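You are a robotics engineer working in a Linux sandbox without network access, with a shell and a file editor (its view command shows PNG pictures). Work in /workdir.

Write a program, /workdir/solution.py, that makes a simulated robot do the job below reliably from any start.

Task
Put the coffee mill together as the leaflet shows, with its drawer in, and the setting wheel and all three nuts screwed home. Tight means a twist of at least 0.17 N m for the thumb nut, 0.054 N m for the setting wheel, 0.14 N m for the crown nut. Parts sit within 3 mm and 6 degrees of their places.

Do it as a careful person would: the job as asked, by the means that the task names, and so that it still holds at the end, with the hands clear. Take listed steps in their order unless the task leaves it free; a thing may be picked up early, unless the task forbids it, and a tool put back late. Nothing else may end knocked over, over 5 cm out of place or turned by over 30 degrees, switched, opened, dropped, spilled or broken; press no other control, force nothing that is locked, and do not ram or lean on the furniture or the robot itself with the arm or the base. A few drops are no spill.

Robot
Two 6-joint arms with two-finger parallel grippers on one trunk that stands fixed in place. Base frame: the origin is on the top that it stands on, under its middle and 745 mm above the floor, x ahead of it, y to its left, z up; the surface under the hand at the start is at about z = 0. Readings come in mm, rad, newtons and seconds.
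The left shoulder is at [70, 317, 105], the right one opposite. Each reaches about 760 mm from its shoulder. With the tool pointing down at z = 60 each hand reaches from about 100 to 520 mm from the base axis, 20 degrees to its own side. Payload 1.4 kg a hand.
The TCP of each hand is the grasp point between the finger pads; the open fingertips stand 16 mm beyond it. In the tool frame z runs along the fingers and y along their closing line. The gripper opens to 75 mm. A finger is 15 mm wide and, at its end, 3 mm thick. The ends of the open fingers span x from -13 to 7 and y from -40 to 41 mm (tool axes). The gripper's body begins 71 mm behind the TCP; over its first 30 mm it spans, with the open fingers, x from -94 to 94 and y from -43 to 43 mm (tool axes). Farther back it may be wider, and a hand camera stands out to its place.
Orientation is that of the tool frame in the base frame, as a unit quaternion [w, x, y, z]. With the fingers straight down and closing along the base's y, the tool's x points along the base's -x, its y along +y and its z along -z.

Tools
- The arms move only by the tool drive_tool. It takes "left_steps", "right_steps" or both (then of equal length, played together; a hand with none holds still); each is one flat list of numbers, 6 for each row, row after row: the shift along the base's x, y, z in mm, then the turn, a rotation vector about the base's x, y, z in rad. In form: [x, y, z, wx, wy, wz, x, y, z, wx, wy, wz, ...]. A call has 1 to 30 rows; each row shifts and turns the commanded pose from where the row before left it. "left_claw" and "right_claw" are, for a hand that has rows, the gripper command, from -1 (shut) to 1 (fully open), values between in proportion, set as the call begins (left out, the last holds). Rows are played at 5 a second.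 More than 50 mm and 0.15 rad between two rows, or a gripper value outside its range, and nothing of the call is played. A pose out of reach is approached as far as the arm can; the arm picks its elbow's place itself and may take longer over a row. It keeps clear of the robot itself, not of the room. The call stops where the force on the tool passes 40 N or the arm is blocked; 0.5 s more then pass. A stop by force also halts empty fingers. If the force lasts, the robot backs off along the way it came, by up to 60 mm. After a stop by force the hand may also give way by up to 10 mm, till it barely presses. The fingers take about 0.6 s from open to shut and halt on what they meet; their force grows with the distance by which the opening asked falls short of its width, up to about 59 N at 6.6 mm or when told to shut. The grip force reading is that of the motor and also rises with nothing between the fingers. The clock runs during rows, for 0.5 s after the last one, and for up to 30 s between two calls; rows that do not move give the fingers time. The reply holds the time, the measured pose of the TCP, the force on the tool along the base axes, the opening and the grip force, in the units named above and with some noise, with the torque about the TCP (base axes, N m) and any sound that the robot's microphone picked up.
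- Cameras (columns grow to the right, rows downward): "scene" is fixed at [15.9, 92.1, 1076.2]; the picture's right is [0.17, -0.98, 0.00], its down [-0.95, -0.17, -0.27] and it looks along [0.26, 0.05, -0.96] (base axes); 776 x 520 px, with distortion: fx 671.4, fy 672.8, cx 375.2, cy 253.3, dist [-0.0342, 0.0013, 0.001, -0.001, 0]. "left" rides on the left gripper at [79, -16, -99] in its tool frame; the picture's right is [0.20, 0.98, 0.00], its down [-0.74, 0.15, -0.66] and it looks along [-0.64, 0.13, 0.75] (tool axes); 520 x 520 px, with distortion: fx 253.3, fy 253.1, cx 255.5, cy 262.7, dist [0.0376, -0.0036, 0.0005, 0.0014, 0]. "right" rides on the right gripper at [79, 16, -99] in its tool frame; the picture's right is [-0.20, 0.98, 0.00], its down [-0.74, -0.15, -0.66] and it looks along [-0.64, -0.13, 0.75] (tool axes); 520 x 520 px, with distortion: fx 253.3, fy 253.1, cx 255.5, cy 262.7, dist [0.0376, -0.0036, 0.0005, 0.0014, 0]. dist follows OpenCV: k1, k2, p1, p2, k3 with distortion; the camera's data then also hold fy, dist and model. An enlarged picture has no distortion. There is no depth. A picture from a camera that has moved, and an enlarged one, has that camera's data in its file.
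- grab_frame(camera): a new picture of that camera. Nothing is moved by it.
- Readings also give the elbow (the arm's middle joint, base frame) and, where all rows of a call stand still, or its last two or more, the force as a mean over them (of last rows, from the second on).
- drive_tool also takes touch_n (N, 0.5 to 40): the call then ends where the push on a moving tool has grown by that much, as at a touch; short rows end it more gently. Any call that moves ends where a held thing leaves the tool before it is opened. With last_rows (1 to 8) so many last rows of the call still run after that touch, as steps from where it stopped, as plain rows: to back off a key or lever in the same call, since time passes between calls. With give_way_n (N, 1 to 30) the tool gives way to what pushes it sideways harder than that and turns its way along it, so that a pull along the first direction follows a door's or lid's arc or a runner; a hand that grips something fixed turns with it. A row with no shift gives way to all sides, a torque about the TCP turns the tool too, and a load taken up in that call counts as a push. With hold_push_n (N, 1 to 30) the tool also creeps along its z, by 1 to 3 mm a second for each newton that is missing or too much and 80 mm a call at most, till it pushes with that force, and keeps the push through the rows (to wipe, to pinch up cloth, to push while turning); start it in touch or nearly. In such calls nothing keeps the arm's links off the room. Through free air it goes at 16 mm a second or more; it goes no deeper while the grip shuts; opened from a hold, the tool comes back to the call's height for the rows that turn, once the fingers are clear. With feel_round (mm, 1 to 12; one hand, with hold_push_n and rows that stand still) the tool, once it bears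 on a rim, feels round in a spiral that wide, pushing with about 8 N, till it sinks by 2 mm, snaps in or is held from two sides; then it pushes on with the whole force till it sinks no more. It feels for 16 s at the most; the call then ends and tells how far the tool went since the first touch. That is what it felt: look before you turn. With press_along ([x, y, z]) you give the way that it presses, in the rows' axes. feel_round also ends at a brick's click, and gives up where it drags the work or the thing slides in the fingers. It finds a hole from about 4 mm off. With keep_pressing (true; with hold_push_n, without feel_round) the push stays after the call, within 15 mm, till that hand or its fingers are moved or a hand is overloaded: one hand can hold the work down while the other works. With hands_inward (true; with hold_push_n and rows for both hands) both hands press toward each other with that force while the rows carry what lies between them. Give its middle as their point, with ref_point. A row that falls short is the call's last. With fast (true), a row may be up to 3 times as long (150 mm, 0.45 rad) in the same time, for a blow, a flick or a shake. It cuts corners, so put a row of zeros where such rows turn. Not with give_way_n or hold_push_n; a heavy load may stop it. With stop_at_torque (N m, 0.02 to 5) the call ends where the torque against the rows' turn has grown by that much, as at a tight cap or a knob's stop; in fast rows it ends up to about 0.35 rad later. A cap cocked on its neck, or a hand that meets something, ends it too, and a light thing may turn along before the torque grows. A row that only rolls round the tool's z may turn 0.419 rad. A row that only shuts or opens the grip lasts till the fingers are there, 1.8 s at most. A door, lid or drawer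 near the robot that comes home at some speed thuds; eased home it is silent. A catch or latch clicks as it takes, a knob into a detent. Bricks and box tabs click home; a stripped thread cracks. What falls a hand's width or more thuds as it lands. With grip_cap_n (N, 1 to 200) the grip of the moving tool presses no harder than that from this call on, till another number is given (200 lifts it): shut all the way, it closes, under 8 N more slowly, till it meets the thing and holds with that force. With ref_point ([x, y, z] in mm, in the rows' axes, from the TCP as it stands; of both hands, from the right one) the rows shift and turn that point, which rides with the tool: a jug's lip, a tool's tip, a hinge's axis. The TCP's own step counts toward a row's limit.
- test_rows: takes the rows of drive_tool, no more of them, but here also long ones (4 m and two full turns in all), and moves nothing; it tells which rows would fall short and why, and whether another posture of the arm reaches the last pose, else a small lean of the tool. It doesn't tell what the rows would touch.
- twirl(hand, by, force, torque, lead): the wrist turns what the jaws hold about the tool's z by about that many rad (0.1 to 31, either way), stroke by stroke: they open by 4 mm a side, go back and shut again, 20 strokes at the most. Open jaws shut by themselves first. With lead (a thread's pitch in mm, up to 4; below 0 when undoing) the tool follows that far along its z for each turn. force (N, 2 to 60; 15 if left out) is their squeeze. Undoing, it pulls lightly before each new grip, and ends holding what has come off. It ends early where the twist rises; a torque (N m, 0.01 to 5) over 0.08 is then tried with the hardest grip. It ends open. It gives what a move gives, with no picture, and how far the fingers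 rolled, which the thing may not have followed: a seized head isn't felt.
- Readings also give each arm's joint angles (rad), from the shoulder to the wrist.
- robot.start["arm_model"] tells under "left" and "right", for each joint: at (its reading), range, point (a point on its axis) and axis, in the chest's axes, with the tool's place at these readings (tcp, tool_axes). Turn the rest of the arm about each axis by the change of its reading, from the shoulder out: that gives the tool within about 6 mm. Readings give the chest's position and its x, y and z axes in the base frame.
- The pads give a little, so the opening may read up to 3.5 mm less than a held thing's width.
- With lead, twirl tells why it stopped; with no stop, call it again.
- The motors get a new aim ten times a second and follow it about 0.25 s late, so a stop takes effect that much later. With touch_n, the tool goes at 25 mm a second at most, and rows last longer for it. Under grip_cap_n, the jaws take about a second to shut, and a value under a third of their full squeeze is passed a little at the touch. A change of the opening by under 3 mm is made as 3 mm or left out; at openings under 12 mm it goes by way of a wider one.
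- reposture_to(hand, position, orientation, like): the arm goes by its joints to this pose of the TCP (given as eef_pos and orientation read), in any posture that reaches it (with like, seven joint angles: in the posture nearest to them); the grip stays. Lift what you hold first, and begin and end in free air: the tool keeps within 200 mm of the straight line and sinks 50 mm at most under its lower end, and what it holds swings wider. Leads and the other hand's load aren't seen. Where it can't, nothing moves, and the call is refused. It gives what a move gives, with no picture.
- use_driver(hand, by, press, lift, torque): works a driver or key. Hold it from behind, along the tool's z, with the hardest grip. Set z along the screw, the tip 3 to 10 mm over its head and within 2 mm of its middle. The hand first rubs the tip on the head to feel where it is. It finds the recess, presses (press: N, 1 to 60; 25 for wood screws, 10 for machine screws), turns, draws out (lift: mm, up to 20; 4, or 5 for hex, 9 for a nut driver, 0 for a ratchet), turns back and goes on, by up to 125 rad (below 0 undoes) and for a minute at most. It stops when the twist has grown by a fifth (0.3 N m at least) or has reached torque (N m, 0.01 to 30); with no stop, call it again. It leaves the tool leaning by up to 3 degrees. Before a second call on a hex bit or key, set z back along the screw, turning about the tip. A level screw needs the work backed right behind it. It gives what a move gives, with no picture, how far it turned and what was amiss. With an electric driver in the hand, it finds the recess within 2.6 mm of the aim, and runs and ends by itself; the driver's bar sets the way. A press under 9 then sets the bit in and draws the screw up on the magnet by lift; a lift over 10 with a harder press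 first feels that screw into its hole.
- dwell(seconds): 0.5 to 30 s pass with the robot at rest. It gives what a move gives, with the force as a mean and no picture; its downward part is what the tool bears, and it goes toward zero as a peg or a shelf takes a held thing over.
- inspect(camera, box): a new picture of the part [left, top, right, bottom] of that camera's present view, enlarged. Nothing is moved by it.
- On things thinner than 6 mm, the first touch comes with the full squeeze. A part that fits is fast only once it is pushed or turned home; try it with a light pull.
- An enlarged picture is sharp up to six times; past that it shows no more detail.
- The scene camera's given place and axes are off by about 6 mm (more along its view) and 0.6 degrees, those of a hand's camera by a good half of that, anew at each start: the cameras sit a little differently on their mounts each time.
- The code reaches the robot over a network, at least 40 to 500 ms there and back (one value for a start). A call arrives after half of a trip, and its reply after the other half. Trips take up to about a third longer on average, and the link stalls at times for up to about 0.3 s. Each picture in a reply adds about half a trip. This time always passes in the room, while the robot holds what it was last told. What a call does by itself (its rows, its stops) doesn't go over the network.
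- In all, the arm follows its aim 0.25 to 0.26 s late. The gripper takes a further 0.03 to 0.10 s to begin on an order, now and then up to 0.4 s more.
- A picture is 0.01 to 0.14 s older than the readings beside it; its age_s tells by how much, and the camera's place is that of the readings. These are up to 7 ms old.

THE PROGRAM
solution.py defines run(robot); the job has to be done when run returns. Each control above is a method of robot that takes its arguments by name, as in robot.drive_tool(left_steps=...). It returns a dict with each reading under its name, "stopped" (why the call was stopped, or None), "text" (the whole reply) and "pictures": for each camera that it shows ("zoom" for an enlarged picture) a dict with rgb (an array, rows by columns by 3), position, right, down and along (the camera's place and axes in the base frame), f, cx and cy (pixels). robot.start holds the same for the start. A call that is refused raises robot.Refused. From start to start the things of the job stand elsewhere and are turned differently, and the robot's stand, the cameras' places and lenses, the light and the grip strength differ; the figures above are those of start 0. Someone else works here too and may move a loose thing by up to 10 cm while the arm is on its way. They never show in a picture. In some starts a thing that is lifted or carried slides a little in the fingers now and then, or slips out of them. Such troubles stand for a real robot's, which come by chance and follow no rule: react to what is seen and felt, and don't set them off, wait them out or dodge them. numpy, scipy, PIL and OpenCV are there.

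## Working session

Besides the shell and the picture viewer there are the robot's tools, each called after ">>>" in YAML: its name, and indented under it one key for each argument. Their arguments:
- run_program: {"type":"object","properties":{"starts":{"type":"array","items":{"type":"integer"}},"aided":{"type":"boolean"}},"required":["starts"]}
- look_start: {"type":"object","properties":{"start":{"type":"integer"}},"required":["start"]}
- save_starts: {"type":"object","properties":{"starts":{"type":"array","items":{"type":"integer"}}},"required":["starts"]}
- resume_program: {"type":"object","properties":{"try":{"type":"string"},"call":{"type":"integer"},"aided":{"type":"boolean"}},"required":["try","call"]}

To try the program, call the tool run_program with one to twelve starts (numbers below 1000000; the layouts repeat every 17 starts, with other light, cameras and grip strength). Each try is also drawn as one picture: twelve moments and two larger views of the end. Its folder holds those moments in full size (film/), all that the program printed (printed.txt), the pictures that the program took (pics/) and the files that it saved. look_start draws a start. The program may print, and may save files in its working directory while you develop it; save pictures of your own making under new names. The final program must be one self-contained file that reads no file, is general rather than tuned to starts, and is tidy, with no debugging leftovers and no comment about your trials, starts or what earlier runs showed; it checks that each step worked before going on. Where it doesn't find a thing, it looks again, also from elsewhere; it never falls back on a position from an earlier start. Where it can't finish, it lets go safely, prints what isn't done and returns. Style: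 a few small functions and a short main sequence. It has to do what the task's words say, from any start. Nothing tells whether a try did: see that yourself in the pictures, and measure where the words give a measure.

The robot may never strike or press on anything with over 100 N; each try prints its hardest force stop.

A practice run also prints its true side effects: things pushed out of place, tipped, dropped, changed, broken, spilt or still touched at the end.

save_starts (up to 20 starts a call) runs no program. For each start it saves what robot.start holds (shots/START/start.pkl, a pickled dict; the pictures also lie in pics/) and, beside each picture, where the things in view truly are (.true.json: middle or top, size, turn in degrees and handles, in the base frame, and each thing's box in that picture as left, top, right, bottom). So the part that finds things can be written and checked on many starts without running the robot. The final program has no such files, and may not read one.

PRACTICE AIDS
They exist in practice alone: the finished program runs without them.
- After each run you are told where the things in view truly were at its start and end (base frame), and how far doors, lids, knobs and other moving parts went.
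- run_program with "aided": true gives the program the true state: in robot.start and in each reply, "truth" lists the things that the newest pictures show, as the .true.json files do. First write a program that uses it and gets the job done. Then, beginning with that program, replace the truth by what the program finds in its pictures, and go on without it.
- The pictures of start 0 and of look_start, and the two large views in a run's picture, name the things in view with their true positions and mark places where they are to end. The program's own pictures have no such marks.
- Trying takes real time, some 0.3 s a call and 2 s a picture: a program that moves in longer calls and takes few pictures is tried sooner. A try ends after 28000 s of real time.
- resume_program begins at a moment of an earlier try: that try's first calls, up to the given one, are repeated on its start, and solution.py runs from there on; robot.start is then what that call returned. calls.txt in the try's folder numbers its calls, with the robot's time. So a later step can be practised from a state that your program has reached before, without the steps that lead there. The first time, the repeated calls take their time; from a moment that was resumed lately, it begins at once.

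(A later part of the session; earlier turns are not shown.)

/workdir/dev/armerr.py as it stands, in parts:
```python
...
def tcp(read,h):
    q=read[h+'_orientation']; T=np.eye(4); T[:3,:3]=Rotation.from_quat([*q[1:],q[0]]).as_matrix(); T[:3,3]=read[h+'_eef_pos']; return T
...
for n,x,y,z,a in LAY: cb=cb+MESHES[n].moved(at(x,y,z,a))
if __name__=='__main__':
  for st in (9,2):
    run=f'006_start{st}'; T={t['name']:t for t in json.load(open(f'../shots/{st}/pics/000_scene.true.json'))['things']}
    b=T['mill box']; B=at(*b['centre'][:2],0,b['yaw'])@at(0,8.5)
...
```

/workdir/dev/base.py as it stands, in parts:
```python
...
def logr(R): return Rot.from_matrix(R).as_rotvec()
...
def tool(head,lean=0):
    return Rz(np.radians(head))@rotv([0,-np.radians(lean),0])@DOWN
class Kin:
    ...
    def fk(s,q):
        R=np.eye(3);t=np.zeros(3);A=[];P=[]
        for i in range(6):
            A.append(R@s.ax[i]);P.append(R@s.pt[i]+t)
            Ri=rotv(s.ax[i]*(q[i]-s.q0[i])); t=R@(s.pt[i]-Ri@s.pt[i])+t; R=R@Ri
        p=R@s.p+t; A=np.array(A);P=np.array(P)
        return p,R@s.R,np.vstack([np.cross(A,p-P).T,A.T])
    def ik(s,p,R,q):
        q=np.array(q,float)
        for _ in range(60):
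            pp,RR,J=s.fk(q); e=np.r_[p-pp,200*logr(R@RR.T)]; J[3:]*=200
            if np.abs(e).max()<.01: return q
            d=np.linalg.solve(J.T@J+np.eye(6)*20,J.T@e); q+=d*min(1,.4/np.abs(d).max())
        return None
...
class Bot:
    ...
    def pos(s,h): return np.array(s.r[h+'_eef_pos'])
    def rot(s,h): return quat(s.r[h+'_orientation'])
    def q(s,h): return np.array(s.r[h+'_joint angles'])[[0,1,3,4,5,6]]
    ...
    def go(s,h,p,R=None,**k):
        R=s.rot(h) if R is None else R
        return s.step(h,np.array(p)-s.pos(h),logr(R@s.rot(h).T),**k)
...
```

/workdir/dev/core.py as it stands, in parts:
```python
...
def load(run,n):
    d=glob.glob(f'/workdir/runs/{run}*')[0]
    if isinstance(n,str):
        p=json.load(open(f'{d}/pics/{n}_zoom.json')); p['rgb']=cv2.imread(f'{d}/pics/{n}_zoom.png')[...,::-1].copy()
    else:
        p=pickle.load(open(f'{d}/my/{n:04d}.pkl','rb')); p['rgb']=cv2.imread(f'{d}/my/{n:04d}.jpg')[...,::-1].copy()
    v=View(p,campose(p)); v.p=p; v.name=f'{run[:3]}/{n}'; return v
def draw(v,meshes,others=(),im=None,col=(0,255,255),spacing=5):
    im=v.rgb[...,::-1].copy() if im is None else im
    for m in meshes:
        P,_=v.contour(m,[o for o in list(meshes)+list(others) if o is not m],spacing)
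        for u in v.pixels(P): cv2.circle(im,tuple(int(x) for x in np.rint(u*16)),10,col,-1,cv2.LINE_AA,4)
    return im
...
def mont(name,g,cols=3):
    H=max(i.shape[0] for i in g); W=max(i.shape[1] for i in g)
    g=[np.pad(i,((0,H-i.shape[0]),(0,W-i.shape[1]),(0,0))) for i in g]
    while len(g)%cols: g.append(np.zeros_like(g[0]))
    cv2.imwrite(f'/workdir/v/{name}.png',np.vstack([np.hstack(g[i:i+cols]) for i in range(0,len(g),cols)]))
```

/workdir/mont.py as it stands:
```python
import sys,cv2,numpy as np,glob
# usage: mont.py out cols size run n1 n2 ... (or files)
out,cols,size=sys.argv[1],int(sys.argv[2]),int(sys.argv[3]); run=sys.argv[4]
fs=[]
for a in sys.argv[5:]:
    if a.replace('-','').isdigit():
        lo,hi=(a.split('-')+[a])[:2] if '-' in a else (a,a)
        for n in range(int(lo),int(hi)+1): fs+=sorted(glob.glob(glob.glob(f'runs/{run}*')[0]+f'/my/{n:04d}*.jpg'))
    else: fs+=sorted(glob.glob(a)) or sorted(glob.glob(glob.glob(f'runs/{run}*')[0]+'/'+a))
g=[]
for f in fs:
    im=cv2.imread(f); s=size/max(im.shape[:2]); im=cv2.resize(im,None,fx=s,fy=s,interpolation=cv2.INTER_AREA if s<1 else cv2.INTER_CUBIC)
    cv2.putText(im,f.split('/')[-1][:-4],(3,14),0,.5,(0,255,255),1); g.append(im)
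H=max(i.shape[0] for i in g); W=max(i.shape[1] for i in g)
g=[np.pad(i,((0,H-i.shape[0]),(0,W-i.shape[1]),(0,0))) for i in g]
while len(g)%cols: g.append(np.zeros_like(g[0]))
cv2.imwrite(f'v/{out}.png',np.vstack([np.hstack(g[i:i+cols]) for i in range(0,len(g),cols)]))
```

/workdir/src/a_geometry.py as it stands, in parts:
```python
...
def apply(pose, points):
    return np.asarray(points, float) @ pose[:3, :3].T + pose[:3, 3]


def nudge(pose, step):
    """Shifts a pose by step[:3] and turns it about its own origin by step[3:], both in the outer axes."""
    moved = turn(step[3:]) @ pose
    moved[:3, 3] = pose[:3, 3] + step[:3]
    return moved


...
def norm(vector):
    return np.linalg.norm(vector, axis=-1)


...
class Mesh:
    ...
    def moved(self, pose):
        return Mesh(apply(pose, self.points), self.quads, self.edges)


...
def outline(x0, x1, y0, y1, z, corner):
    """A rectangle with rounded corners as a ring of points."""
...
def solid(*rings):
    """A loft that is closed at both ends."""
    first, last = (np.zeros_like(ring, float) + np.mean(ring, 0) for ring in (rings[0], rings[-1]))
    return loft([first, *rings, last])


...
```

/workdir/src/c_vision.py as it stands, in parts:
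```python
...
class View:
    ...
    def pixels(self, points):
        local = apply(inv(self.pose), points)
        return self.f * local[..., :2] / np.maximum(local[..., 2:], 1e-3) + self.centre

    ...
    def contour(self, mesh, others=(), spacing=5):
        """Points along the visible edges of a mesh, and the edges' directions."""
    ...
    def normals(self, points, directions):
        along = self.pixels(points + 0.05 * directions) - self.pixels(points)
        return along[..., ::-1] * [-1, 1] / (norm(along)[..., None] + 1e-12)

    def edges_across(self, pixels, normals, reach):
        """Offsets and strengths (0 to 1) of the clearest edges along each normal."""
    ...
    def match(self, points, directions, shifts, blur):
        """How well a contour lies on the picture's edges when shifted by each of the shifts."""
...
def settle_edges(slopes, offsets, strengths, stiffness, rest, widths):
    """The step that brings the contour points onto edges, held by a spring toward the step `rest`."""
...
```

View /workdir/v/a.png

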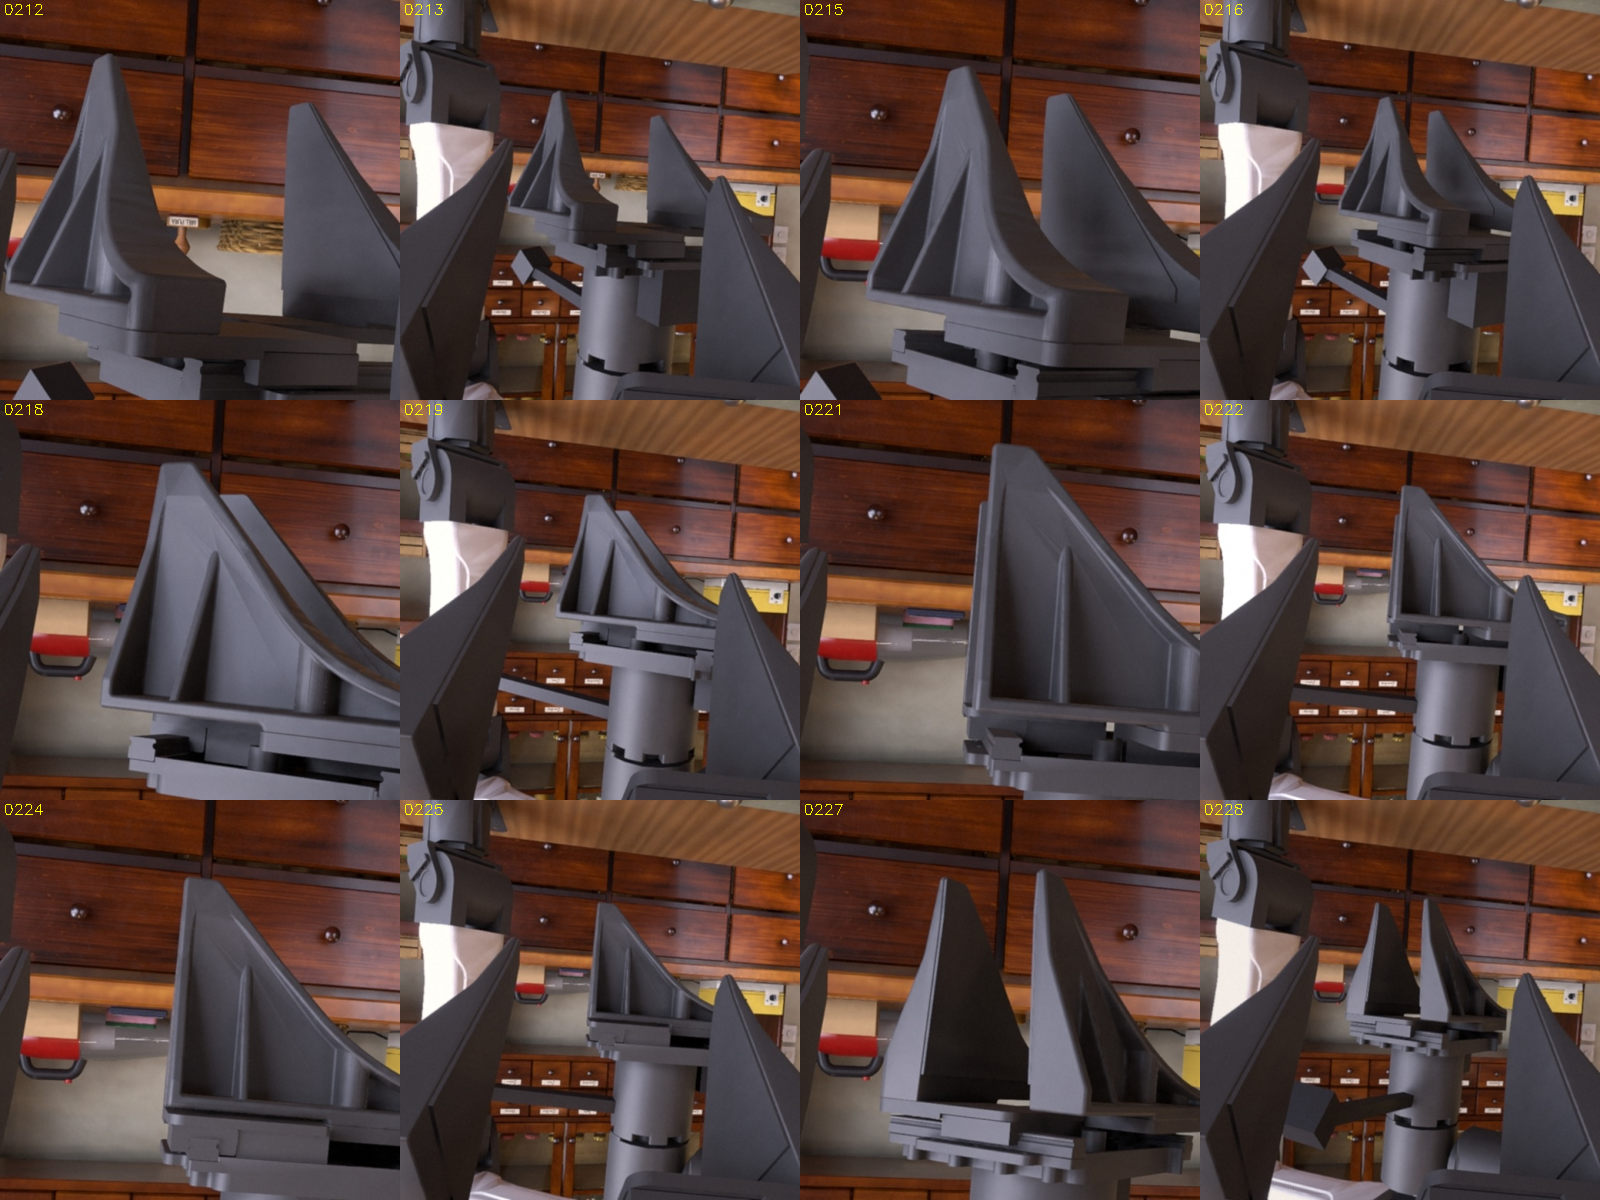

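```bash
cd /workdir; python3 mont.py b 3 520 005_start0 16-23; cd dev; cat > t.py <<'E'
from core import *
from armerr import tcp
np.set_printoptions(precision=2,suppress=True,linewidth=200)
for n in (16,17,19,20,22,23,25,26):
    v=load('005_start0',n); h=v.p['camera']; T=tcp(v.p['read'],h)
    print(n,h,v.f,v.centre,v.p['read'][h+'_grip_width'],(inv(T)@v.pose)[:3,3])
E
python3 t.py
```

```text
16 left 261.6 [256.6 262.9] 74.9 [ 79.5  -15.51 -98.92]
17 left 662.1 [248.7 241.3] 74.9 [ 79.39 -15.59 -98.88]
19 left 261.6 [256.6 262.9] 38.2 [ 79.9  -15.52 -98.99]
20 left 662.1 [248.7 241.3] 38.2 [ 79.9  -15.52 -98.99]
22 left 261.6 [256.6 262.9] 0.0 [ 79.86 -15.4  -98.9 ]
23 left 662.1 [248.7 241.3] 0.0 [ 79.86 -15.4  -98.9 ]
25 right 261.6 [256.6 262.9] 74.9 [ 78.68  16.71 -99.79]
26 right 662.1 [248.7 241.3] 74.9 [ 78.59  16.69 -99.76]
```

View /workdir/v/b.png

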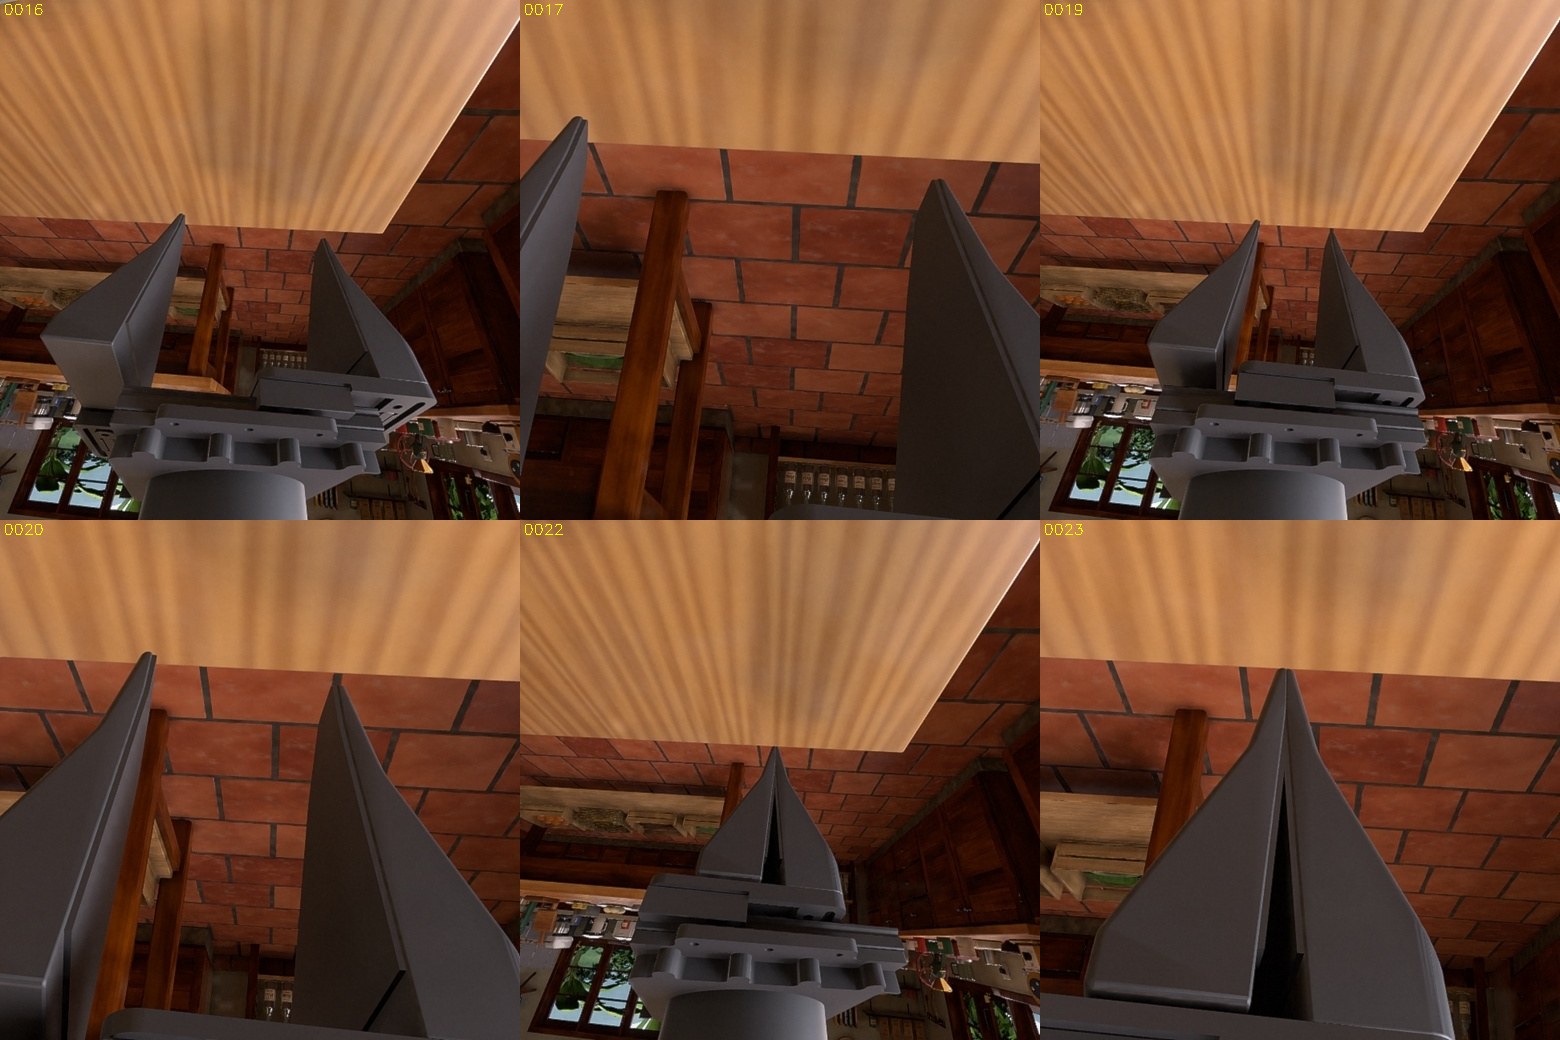

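```bash
cd /workdir/dev; cat > finger.py <<'E'
from core import *
from armerr import tcp
np.set_printoptions(precision=2,suppress=True,linewidth=200)
Z=np.array([-55,-40,-22,-8,4,14.5,16.])
P0=np.array([[-62,7,3,27],[-47,7,2.5,21],[-31,7,1.8,14],[-20,7,.7,7.5],[-11,6.5,0,4.5],[-4,6,0,2.8],[-2.5,4.5,0,2.2]])
def fingers(P,w):
    m=None
    for s in (1,-1):
        f=solid(*[outline(a,b,*sorted((s*(w/2+c),s*(w/2+d))),z,0) for z,(a,b,c,d) in zip(Z,P)]); m=f if m is None else m+f
    return m
V=[]
for st in (0,2,5):
    for n in (17,20,23,26,29,32):
        v=load(f'005_start{st}',n); h=v.p['camera']; V.append((v,tcp(v.p['read'],h),v.p['read'][h+'_grip_width'],(st,h)))
for st in (9,2):
    for n in (212,215,218,221,224,227):
        v=load(f'006_start{st}',n); V.append((v,tcp(v.p['read'],'right'),v.p['read']['right_grip_width'],(st,n)))
from armerr import shift
def shift2(v,mesh,pose,r):
    d=norm(pose[:3,3]-v.pose[:3,3]); px=d/v.f
    g=np.arange(-r,r,2*px); S=np.stack(np.meshgrid(g,g),-1).reshape(-1,2)@v.pose[:3,:2].T
    P,D=v.contour(mesh.moved(pose),spacing=9); s=v.match(P,D,S,5); return nudge(pose,np.r_[S[s.argmax()],0,0,0])
if __name__=='__main__':
  P=P0.copy(); groups=sorted({g for *_,g in V},key=str)
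  # group corrections in the tool frame
  C={}
  for v,T,w,g in V:
    if g not in C or w<1: C[g]=inv(T)@shift2(v,fingers(P,w),T,7 if isinstance(g[1],str) else 22)
  for it,reach in enumerate((24,20,16,12,10,8,6,5,4,3,3)):
    S=[];O=[];W=[]; nP=P.size; N=nP+6*len(groups)
    for v,T,w,g in V:
        pose=T@C[g]; m=fingers(P,w).moved(pose); pts,dirs=v.contour(m,spacing=6)
        loc=apply(inv(pose),pts); keep=loc[:,2]>-50; pts,dirs,loc=pts[keep],dirs[keep],loc[keep]
        pix,nr=v.pixels(pts),v.normals(pts,dirs); depth=apply(inv(v.pose),pts)[:,2:]
        pull=np.c_[nr*v.f,-(nr*(pix-v.centre)).sum(1)]/depth@v.pose[:3,:3].T@pose[:3,:3]
        s=np.zeros((len(pts),N)); k=nP+6*groups.index(g); s[:,k:k+6]=np.c_[pull,np.cross(loc,pull)]
        B=np.array([np.interp(loc[:,2],Z,e) for e in np.eye(len(Z))]).T; here=B@P
        fx=(loc[:,0]-here[:,0])/(here[:,1]-here[:,0]); fy=(abs(loc[:,1])-w/2-here[:,2])/(here[:,3]-here[:,2]); sg=np.sign(loc[:,1]+1e-9)
        d=np.c_[pull[:,0]*(1-fx),pull[:,0]*fx,pull[:,1]*sg*(1-fy),pull[:,1]*sg*fy]
        s[:,:nP]=(B[:,:,None]*d[:,None]).reshape(len(pts),-1)
        o,st=v.edges_across(pix,nr,reach); S.append(s);O.append(o);W.append(st)
    sig=np.r_[np.where(np.arange(nP)>=nP-8,1,3.),np.concatenate([[3,3,3,.006,.006,.006] if isinstance(g[1],str) else [10,10,10,.06,.06,.06] for g in groups])]
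    rest=np.r_[(P0-P).ravel(),np.concatenate([gap(C[g],np.eye(4)) for g in groups])]
    step,sup,_=settle_edges(np.vstack(S),np.vstack(O),np.vstack(W),np.diag(1/sig**2),rest,np.geomspace(reach/2,max(reach/6,.8),8))
    P+=step[:nP].reshape(P.shape)
    for i,g in enumerate(groups): C[g]=C[g]@nudge(np.eye(4),step[nP+6*i:nP+6*i+6])
    print(reach,sup.mean())
  print(np.c_[Z,P])
  for g in groups: e=gap(np.eye(4),C[g]); print(g,e[:3],np.degrees(e[3:]))
  mont('a',[draw(v,[fingers(P,w).moved(T@C[g])]) for v,T,w,g in [V[i] for i in (0,1,2,3,10,17,18,21,23)]],3)
E
OPENBLAS_NUM_THREADS=1 python3 finger.py
```

```text
24 0.4904184
20 0.56935734
16 0.6170103
12 0.6695656
10 0.68862313
8 0.70728666
6 0.7250962
5 0.73512715
4 0.7432046
3 0.7506863
3 0.75517267
[[-55.   -64.22   9.28   3.42  22.83]
 [-40.   -54.66   9.16   2.47  16.9 ]
 [-22.   -37.25   9.11   1.05   9.38]
 [ -8.   -24.79   8.22   0.19   5.23]
 [  4.   -13.73   7.91  -0.47   3.6 ]
 [ 14.5   -4.12   7.35  -0.39   1.65]
 [ 16.    -2.36   4.69   0.13   1.68]]
(0, 'left') [-3.23 -0.61  4.54] [-0.17  0.01 -0.45]
(0, 'right') [ 1.57  0.16 -1.48] [0.47 0.22 0.33]
(2, 'left') [-4.49  0.21  3.16] [-0.35 -0.04 -0.38]
(2, 'right') [-0.06 -0.68 -1.57] [-0.08  0.48  0.6 ]
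(2, 212) [-11.26  17.81 -12.26] [ 2.62  3.45 -2.27]
(2, 215) [17.37 -4.98 -6.68] [1.74 1.14 0.05]
(2, 218) [ 6.2  -0.04 -9.59] [ 2.29 -0.37  2.16]
(2, 221) [  4.15 -10.61  -5.51] [-2.9   0.67  2.31]
(2, 224) [ 5.18 -8.24 -9.  ] [-1.22  0.16 -4.55]
(2, 227) [-2.19 -9.21 -7.23] [ 1.39 -3.74  3.36]
(5, 'left') [ 3.21  1.02 -5.34] [-0.09 -0.2  -0.37]
(5, 'right') [ 0.52  2.74 -2.08] [ 0.16 -0.09  0.37]
(9, 212) [-4.87  4.77 -1.01] [-1.31  5.64 -4.58]
(9, 215) [ 0.98  0.42 -0.12] [-2.03 -4.03 -3.13]
(9, 218) [2.12 4.57 0.42] [-5.27  3.81 -0.06]
(9, 221) [ 2.97 -0.8   6.95] [-7.56  2.33 -5.29]
(9, 224) [ -2.21  -1.77 -23.05] [-0.54  1.78 -2.62]
(9, 227) [ 4.69 -3.63  2.02] [ 7.   -0.66 -3.36]
```

View /workdir/v/a.png

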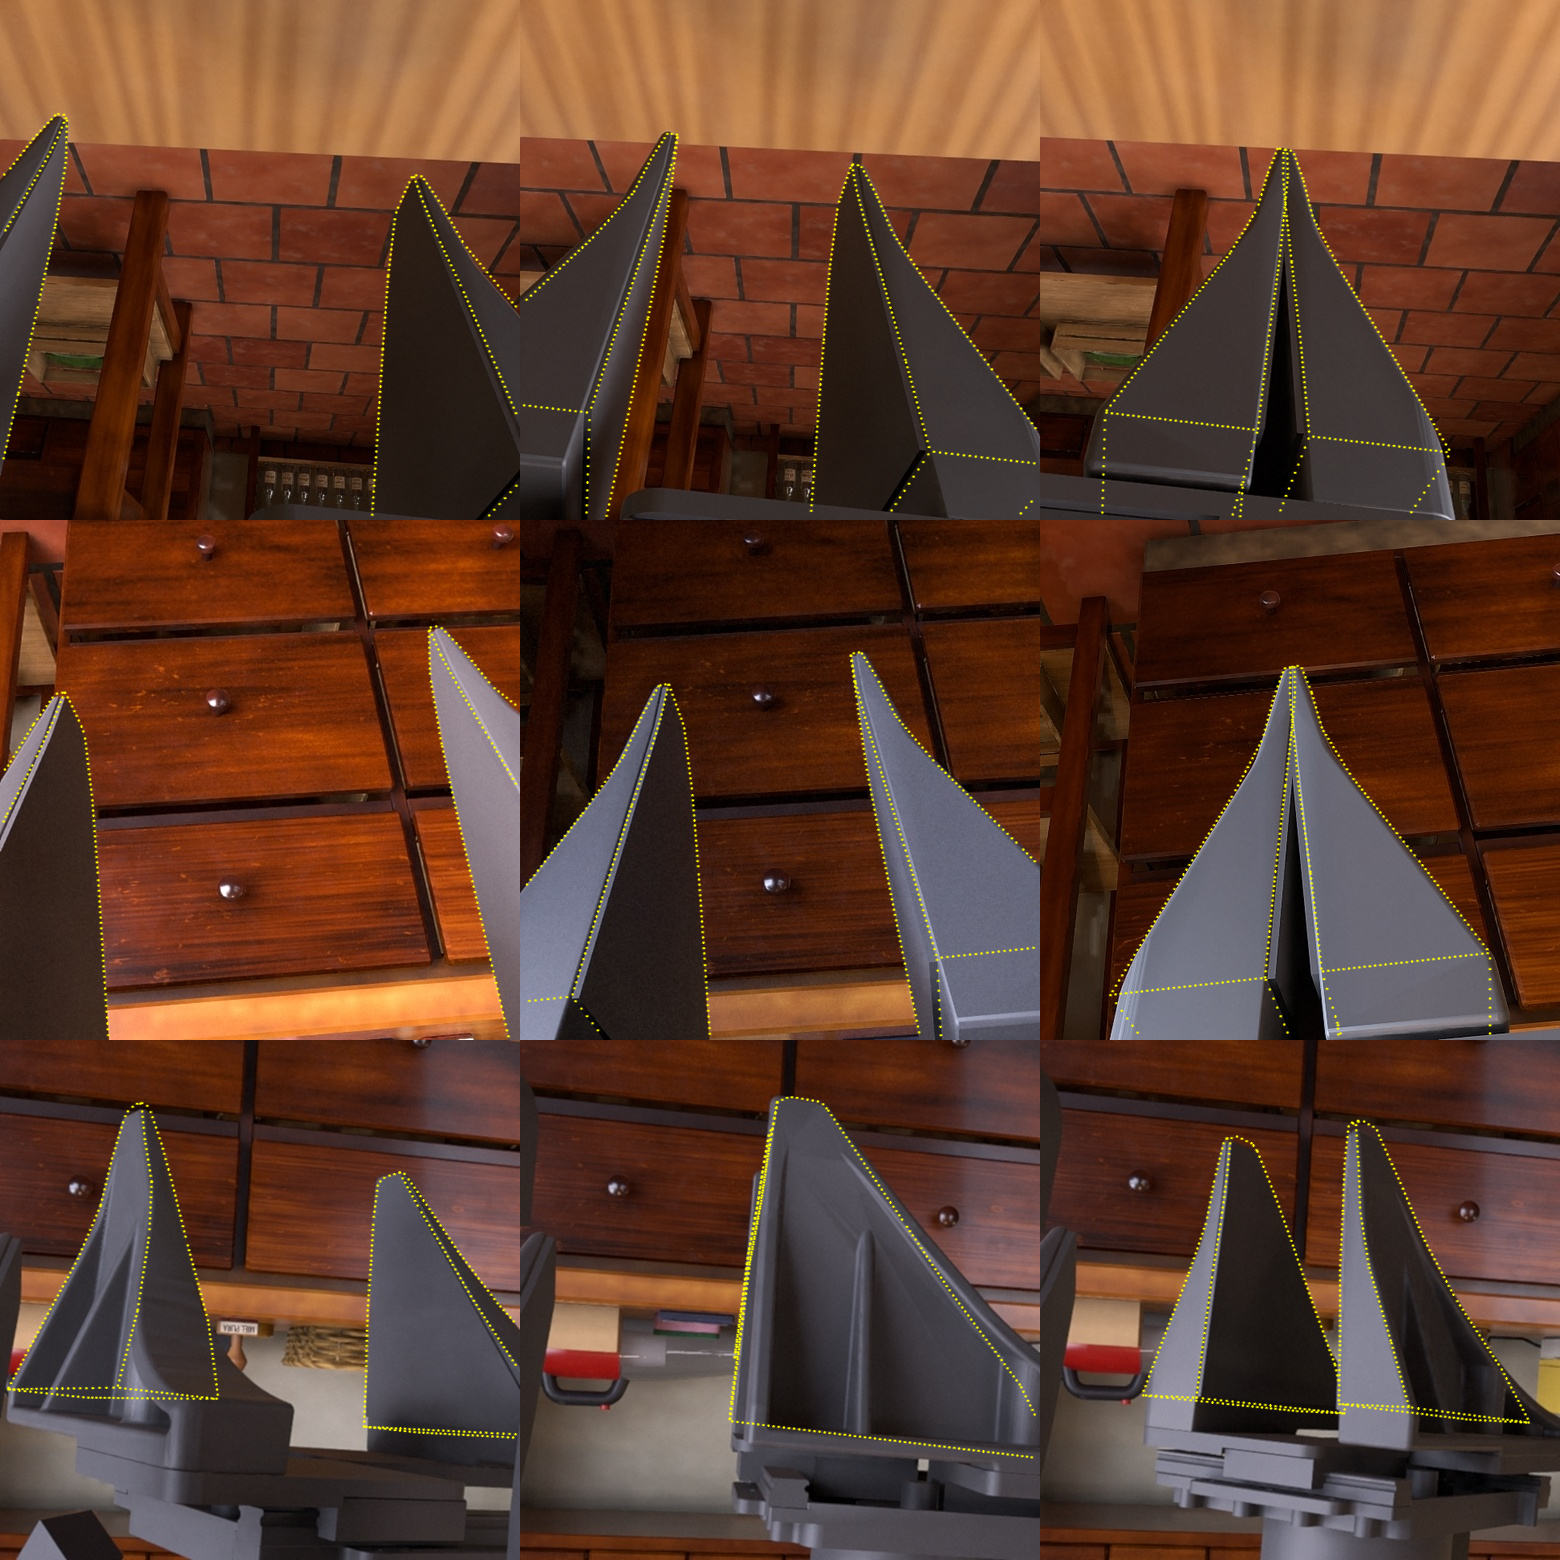

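```bash
cd /workdir; python3 - <<'E'
import json,numpy as np
for run in ('007_start9','006_start2'):
    L=[json.loads(l) for l in open(f'runs/{run}/log.jsonl')]
    t=0;X=[]
    for l in L:
        if 'time' in l['r']:
            if l['name']=='drive_tool': X.append((l['r']['time']-t,l['wall'],len(l['args'].get('left_steps',l['args'].get('right_steps')))/6))
            t=l['r']['time']
    X=np.array(X); print(run,len(X),X.sum(0),np.polyfit(X[:,0],X[:,1],1),np.polyfit(X[:,2],X[:,0],1), np.mean([l['wall'] for l in L if l['name']=='inspect'] or [0]))
print(L[0]['r']['text']); print([l for l in L if l['name']=='inspect'][0]['r'])
E
python3 -c "
import pickle
p=pickle.load(open('/workdir/runs/006_start2/my/0212.pkl','rb')); print({k:v for k,v in p.items() if k not in ('read','truth')})
s=pickle.load(open('/workdir/shots/0/start.pkl','rb')); print(s['arm_model']['left'])"
```

```text
007_start9 64 [129.5         97.43228626 349.        ] [0.71932003 0.06688034] [0.20064801 0.92927884] 0.0
006_start2 113 [269.9        157.74026108 613.        ] [ 0.6629471  -0.18751471] [0.19809183 1.31389121] 0.8489670421766198
time: 1.5
left_eef_pos: [397.4, 295.5, 129.7]
left_orientation: [-0.006, 0.0, 1.0, -0.003]
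left_force: [0.0, 0.1, 0.4]
left_wrist_torque: [-0.01, -0.01, 0.02]
left_grip_width: 75.0
left_grip_force: 0.0
left_joint angles: [0.009, 0.445, 0.0, 1.262, 1.447, 1.564, 0.009]
left_elbow: [194.0, 299.0, 342.9]
right_eef_pos: [300.9, -299.9, 151.1]
right_orientation: [0.173, -0.001, 0.985, 0.001]
right_force: [1.8, 0.2, 1.9]
right_wrist_torque: [0.03, 0.01, -0.01]
right_grip_width: 75.0
right_grip_force: 0.0
right_joint angles: [0.0, -0.267, 0.0, 1.95, 1.112, 1.567, -0.002]
right_elbow: [10.0, -299.9, 359.9]
right joints allow a turn about the tool's z of: [2.269, -2.094]
chest position: [-0.1, 0.1, 104.9]
chest axes: [[1.0, 0.0, 0.0], [0.0, 1.0, 0.0], [0.0, 0.0, 1.0]]
{'stopped': None, 'text': '1.21 times; it has an f, cx and cy of its own', '1.21 times; it has an f, cx and cy of its own': '', 'truth': [{'name': 'mill box', 'centre': [292.0, 182.0, 69.0], 'size': [144.0, 153.0, 138.0], 'yaw': -93.0, 'tilt': 0, 'foot_top_z': [0.0, 138.0]}, {'name': 'grounds drawer', 'centre': [255.0, 519.0, 29.0], 'size': [92.0, 127.0, 41.0], 'yaw': -85.0, 'tilt': 0, 'foot_top_z': [8.0, 49.0]}, {'name': 'burr seat', 'centre': [274.0, 386.0, 21.0], 'size': [122.0, 62.0, 9.0], 'yaw': 5.0, 'tilt': 0, 'foot_top_z': [16.0, 25.0]}, {'name': 'burr ring', 'centre': [400.0, 466.0, 18.0], 'size': [52.0, 52.0, 20.0], 'yaw': -85.0, 'tilt': 0, 'foot_top_z': [8.0, 28.0]}, {'name': 'burr spindle', 'centre': [413.0, 391.0, 64.0], 'size': [30.0, 30.0, 103.0], 'yaw': -85.0, 'tilt': 0, 'foot_top_z': [12.0, 115.0]}, {'name': 'bean hopper', 'centre': [443.0, -175.0, 24.0], 'size': [83.0, 83.0, 32.0], 'yaw': -88.0, 'tilt': 0, 'foot_top_z': [8.0, 40.0]}, {'name': 'brass pillar', 'centre': [396.0, 568.0, 33.0], 'size': [14.0, 14.0, 50.0], 'yaw': -85.0, 'tilt': 0, 'foot_top_z': [8.0, 59.0]}, {'name': 'brass pillar',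 'centre': [400.0, 523.0, 33.0], 'size': [14.0, 14.0, 50.0], 'yaw': -85.0, 'tilt': 0, 'foot_top_z': [8.0, 59.0]}, {'name': 'bearing bridge', 'centre': [410.0, -86.0, 19.0], 'size': [122.0, 20.0, 6.0], 'yaw': 2.0, 'tilt': 0, 'foot_top_z': [16.0, 22.0]}, {'name': 'thrust washer', 'centre': [275.0, -90.0, 18.0], 'size': [22.0, 22.0, 4.0], 'yaw': -88.0, 'tilt': 0, 'foot_top_z': [16.0, 20.0]}, {'name': 'mill crank', 'centre': [347.0, -25.0, 34.0], 'size': [136.0, 24.0, 36.0], 'yaw': 2.0, 'tilt': 0, 'foot_top_z': [16.0, 52.0]}, {'name': 'thumb nut', 'centre': [262.0, -151.0, 14.0], 'size': [25.0, 25.0, 12.0], 'yaw': -88.0, 'tilt': 0, 'foot_top_z': [8.0, 20.0]}, {'name': 'thumb nut', 'centre': [264.0, -206.0, 14.0], 'size': [25.0, 25.0, 12.0], 'yaw': -88.0, 'tilt': 0, 'foot_top_z': [8.0, 20.0]}, {'name': 'setting wheel', 'centre': [327.0, -144.0, 13.0], 'size': [34.0, 34.0, 10.0], 'yaw': -88.0, 'tilt': 0, 'foot_top_z': [8.0, 18.0]}, {'name': 'crown nut', 'centre': [329.0, -204.0, 17.0], 'size': [22.0, 22.0, 17.0], 'yaw': -88.0, 'tilt': 0, 'foot_top_z': [8.0, 25.0]}, {'name': 'crank board', 'centre': [361.0, -112.0, 8.0], 'size': [240.0, 270.0, 16.0], 'yaw': -88.0, 'tilt': 0, 'foot_top_z': [0.0, 16.0]}]}
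{'position': array([161.8, 134.1, 188.8]), 'right': array([ 0.9607,  0.2199, -0.1695]), 'down': array([0.1567, 0.0741, 0.9848]), 'along': array([ 0.2292, -0.9727,  0.0366]), 'f': 1015.8, 'cx': 336.2, 'cy': 362.3, 'age_s': 0.046, 'camera': 'left'}
{'at': [-1.01997, 0.02915, 0.0, 1.77762, 1.32662, 1.57987, -1.01875], 'range': [[-2.58309, 3.01942], [-1.53589, 2.05949], [0.0, 0.0], [0.03491, 3.05433], [-1.53589, 1.53589], [0.03491, 3.10669], [-2.05949, 2.05949]], 'point': [[60.0, 300.0, -40.9], [70.5, 317.0, 0.0], [70.5, 317.0, 0.0], [74.5, 323.6, 263.9], [206.5, 538.5, 265.0], [227.5, 572.7, 191.3], [206.7, 539.4, 155.7]], 'axis': [[0.0, 0.0, -1.0], [-0.8521, 0.5234, 0.0], [0.0, 0.0, 0.0], [-0.8521, 0.5234, 0.0], [-0.8521, 0.5234, 0.0], [0.5234, 0.852, 0.0083], [0.0034, -0.0118, 0.9999]], 'slides': [False, False, False, False, False, False, False], 'tcp': [162.3, 540.9, 24.9], 'tool_axes': [[-1.0, -0.0013, 0.0034], [-0.0013, 0.9999, 0.0118], [-0.0034, 0.0118, -0.9999]]}
```

```bash
cd /workdir
cat > dev/spy.py <<'E'
import json,time,os,pickle,cv2,numpy as np
class Spy:
    def __init__(s,robot):
        s._r=robot; s.start=robot.start; s.n=0; s.f=open('log.jsonl','w'); s.last=robot.start; s.truth=robot.start.get('truth'); s.Refused=robot.Refused; s.log=open('out.txt','w')
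        os.makedirs('my',exist_ok=True)
    def say(s,*a):
        print(f"[{s.n} t={s.last['time']:.0f}]",*a,file=s.log); s.log.flush()
    def __getattr__(s,name):
        def call(**k):
            t=time.time(); r=getattr(s._r,name)(**k); s.n+=1
            if 'left_eef_pos' in r: s.last=r
            if r.get('truth'): s.truth=r['truth']
            s.f.write(json.dumps(dict(n=s.n,name=name,args=k,wall=time.time()-t,r={a:b for a,b in r.items() if a not in('pictures',)}),default=lambda o:np.asarray(o).tolist())+'\n'); s.f.flush()
            extra=[l for l in r.get('text','').split('\n') if not l.startswith(('time:','left_','right_','chest','left joints allow','right joints allow')) and 'of its own' not in l and name not in ('grab_frame','inspect')]
            if extra or r.get('stopped'): s.say('   >>',name,r.get('stopped'),'|'.join(extra))
            for c,p in r.get('pictures',{}).items():
                cv2.imwrite(f'my/{s.n:04d}.jpg',p['rgb'][...,::-1],[1,95])
                pickle.dump(dict({a:b for a,b in p.items() if a!='rgb'},camera=k.get('camera'),truth=r.get('truth'),read={a:b for a,b in s.last.items() if a not in('pictures','text','truth')}),open(f'my/{s.n:04d}.pkl','wb'))
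            return r
        return call
E
cat > solution.py <<'E'
import sys; sys.path.insert(0,'/workdir/dev')
from base import *
np.set_printoptions(precision=2,suppress=True,linewidth=200)
def run(robot):
    b=Bot(robot); rng=np.random.default_rng(1); h='left'; K=b.kin[h]
    b.go('left',[220,420,190],tool(0,20))
    b.go('left',[220,130,150],tool(-45,8))
    f=open('out.txt','w')
    def qq(): return K.ik(b.pos(h),b.rot(h),b.q(h))
    def path(qs,**k):
        P=[K.fk(q)[:2] for q in qs]; rows=[np.r_[B[0]-A[0],logr(B[1]@A[1].T)] for A,B in zip(P,P[1:])]
        return b.call('drive_tool',left_steps=[float(x) for row in rows for x in row],**k)
    def rep(tag): print(tag,np.degrees(qq()-q0),b.pos(h)-p0,b.r['left_force'],b.r['left_wrist_torque'],file=f); f.flush()
    q0=qq(); p0=b.pos(h); a=np.radians(2.)*np.array([1,1,-1,1,1,1]); 
    for i in range(3):
        path([q0,q0+a,q0+2*a,q0+2*a,q0+a,q0,q0]); rep('from+')
        path([q0,q0-a,q0-2*a,q0-2*a,q0-a,q0,q0]); rep('from-')
    for amp in (4,3,2,1.5):
        a=np.radians(amp)*np.array([.5,.5,-.5,1,1,1])
        for i in range(3):
            path([q0,q0+a,q0+a,q0,q0]); rep(f'kick {amp}')
        path([q0,q0+a,q0]); rep(f'short kick {amp}')
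        path([q0,q0+a,q0]); rep(f'short kick {amp}')
    a=np.radians(3)*np.array([.5,.5,-.5,1,1,1]); tot=np.zeros(3)
    for i in range(8):
        d=rng.normal(size=3); tot+=d; q1=K.ik(K.fk(q0)[0]+d,K.fk(q0)[1],q0)
        path([q0,q1+a,q1+a,q1,q1]); rep(f'shift {tot}')
    for i in range(2):
        b.step(h,[0,100,0]); b.step(h,[0,-100,0]); path([q0,q0+a,q0+a,q0,q0]); rep('big')
    b.call('dwell',seconds=3); rep('dwell')
    path([q0,q0+a,q0+a,q0,q0]); rep('kick')
    b.call('drive_tool',left_steps=[0]*6,left_claw=-.3); rep('claw')
    path([q0,q0+a,q0+a,q0,q0]); rep('kick')
    b.call('drive_tool',left_steps=[0,0,-5,0,0,0,0,0,5,0,0,0],touch_n=10); rep('touch')
    path([q0,q0+a,q0+a,q0,q0]); rep('kick')
    for i in range(4):
        b.call('drive_tool',left_steps=[0,0,-10,0,0,0]*2,touch_n=3); rep('down'+str(b.r['stopped']))
    for i in range(5):
        b.call('drive_tool',left_steps=[0,0,-10,0,0,0]*2,touch_n=3); rep('down'+str(b.r['stopped'])); 
        if b.r['stopped']: print(b.r['text'],file=f)
    b.call('drive_tool',left_steps=[0]*6); rep('zero')
    for i in range(4): b.call('drive_tool',left_steps=[0,0,-2,0,0,0]+[0]*12); rep('press')
    for i in range(8): b.call('drive_tool',left_steps=[0,0,2,0,0,0]+[0]*12); rep('ease')
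    b.step(h,[0,0,40])
E
```

```text
(no output)
```

>>> run_program:
  starts: [10]
  aided: true

```text
start 10: the program ran to its end; ended at 100 s after 71 calls; force stops 0; side effects: none; picture: runs/008_start10/film.png
truly, at the start (base frame, mm): mill box middle [219.0, 204.0, 69.0], turned -73.0 degrees; grounds drawer middle [189.0, 539.0, 29.0], turned -93.0 degrees; burr seat middle [188.0, 404.0, 21.0], turned -3.0 degrees; burr ring middle [324.0, 465.0, 18.0], turned -93.0 degrees; burr spindle middle [325.0, 389.0, 64.0], turned -93.0 degrees; bean hopper middle [335.0, -199.0, 24.0], turned -88.0 degrees; brass pillar middle [335.0, 566.0, 33.0], turned -93.0 degrees; brass pillar middle [332.0, 521.0, 33.0], turned -93.0 degrees; bearing bridge middle [302.0, -110.0, 19.0], turned 2.0 degrees; thrust washer middle [167.0, -114.0, 18.0], turned -88.0 degrees; mill crank middle [239.0, -49.0, 34.0], turned 2.0 degrees; thumb nut middle [154.0, -175.0, 14.0], turned -88.0 degrees; thumb nut middle [156.0, -230.0, 14.0], turned -88.0 degrees; setting wheel middle [219.0, -167.0, 13.0], turned -88.0 degrees; crown nut middle [221.0, -227.0, 17.0], turned -88.0 degrees; burr board middle [250.0, 473.0, 11.0], turned -93.0 degrees
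truly, at the end (base frame, mm): mill box middle [212.0, 189.0, 69.0], turned -80.0 degrees; grounds drawer middle [189.0, 539.0, 29.0], turned -93.0 degrees; burr seat middle [188.0, 404.0, 21.0], turned -3.0 degrees; burr ring middle [324.0, 465.0, 18.0], turned -93.0 degrees; burr spindle middle [325.0, 389.0, 64.0], turned -93.0 degrees; bean hopper middle [335.0, -199.0, 24.0], turned -88.0 degrees; brass pillar middle [335.0, 566.0, 33.0], turned -93.0 degrees; brass pillar middle [332.0, 521.0, 33.0], turned -93.0 degrees; bearing bridge middle [302.0, -110.0, 19.0], turned 2.0 degrees; thrust washer middle [167.0, -114.0, 18.0], turned -88.0 degrees; mill crank middle [239.0, -49.0, 34.0], turned 2.0 degrees; thumb nut middle [154.0, -175.0, 14.0], turned -88.0 degrees; thumb nut middle [156.0, -230.0, 14.0], turned -88.0 degrees; setting wheel middle [219.0, -167.0, 13.0], turned -88.0 degrees; crown nut middle [221.0, -227.0, 17.0], turned -88.0 degrees; crank board middle [253.0, -136.0, 8.0], turned -88.0 degrees
```

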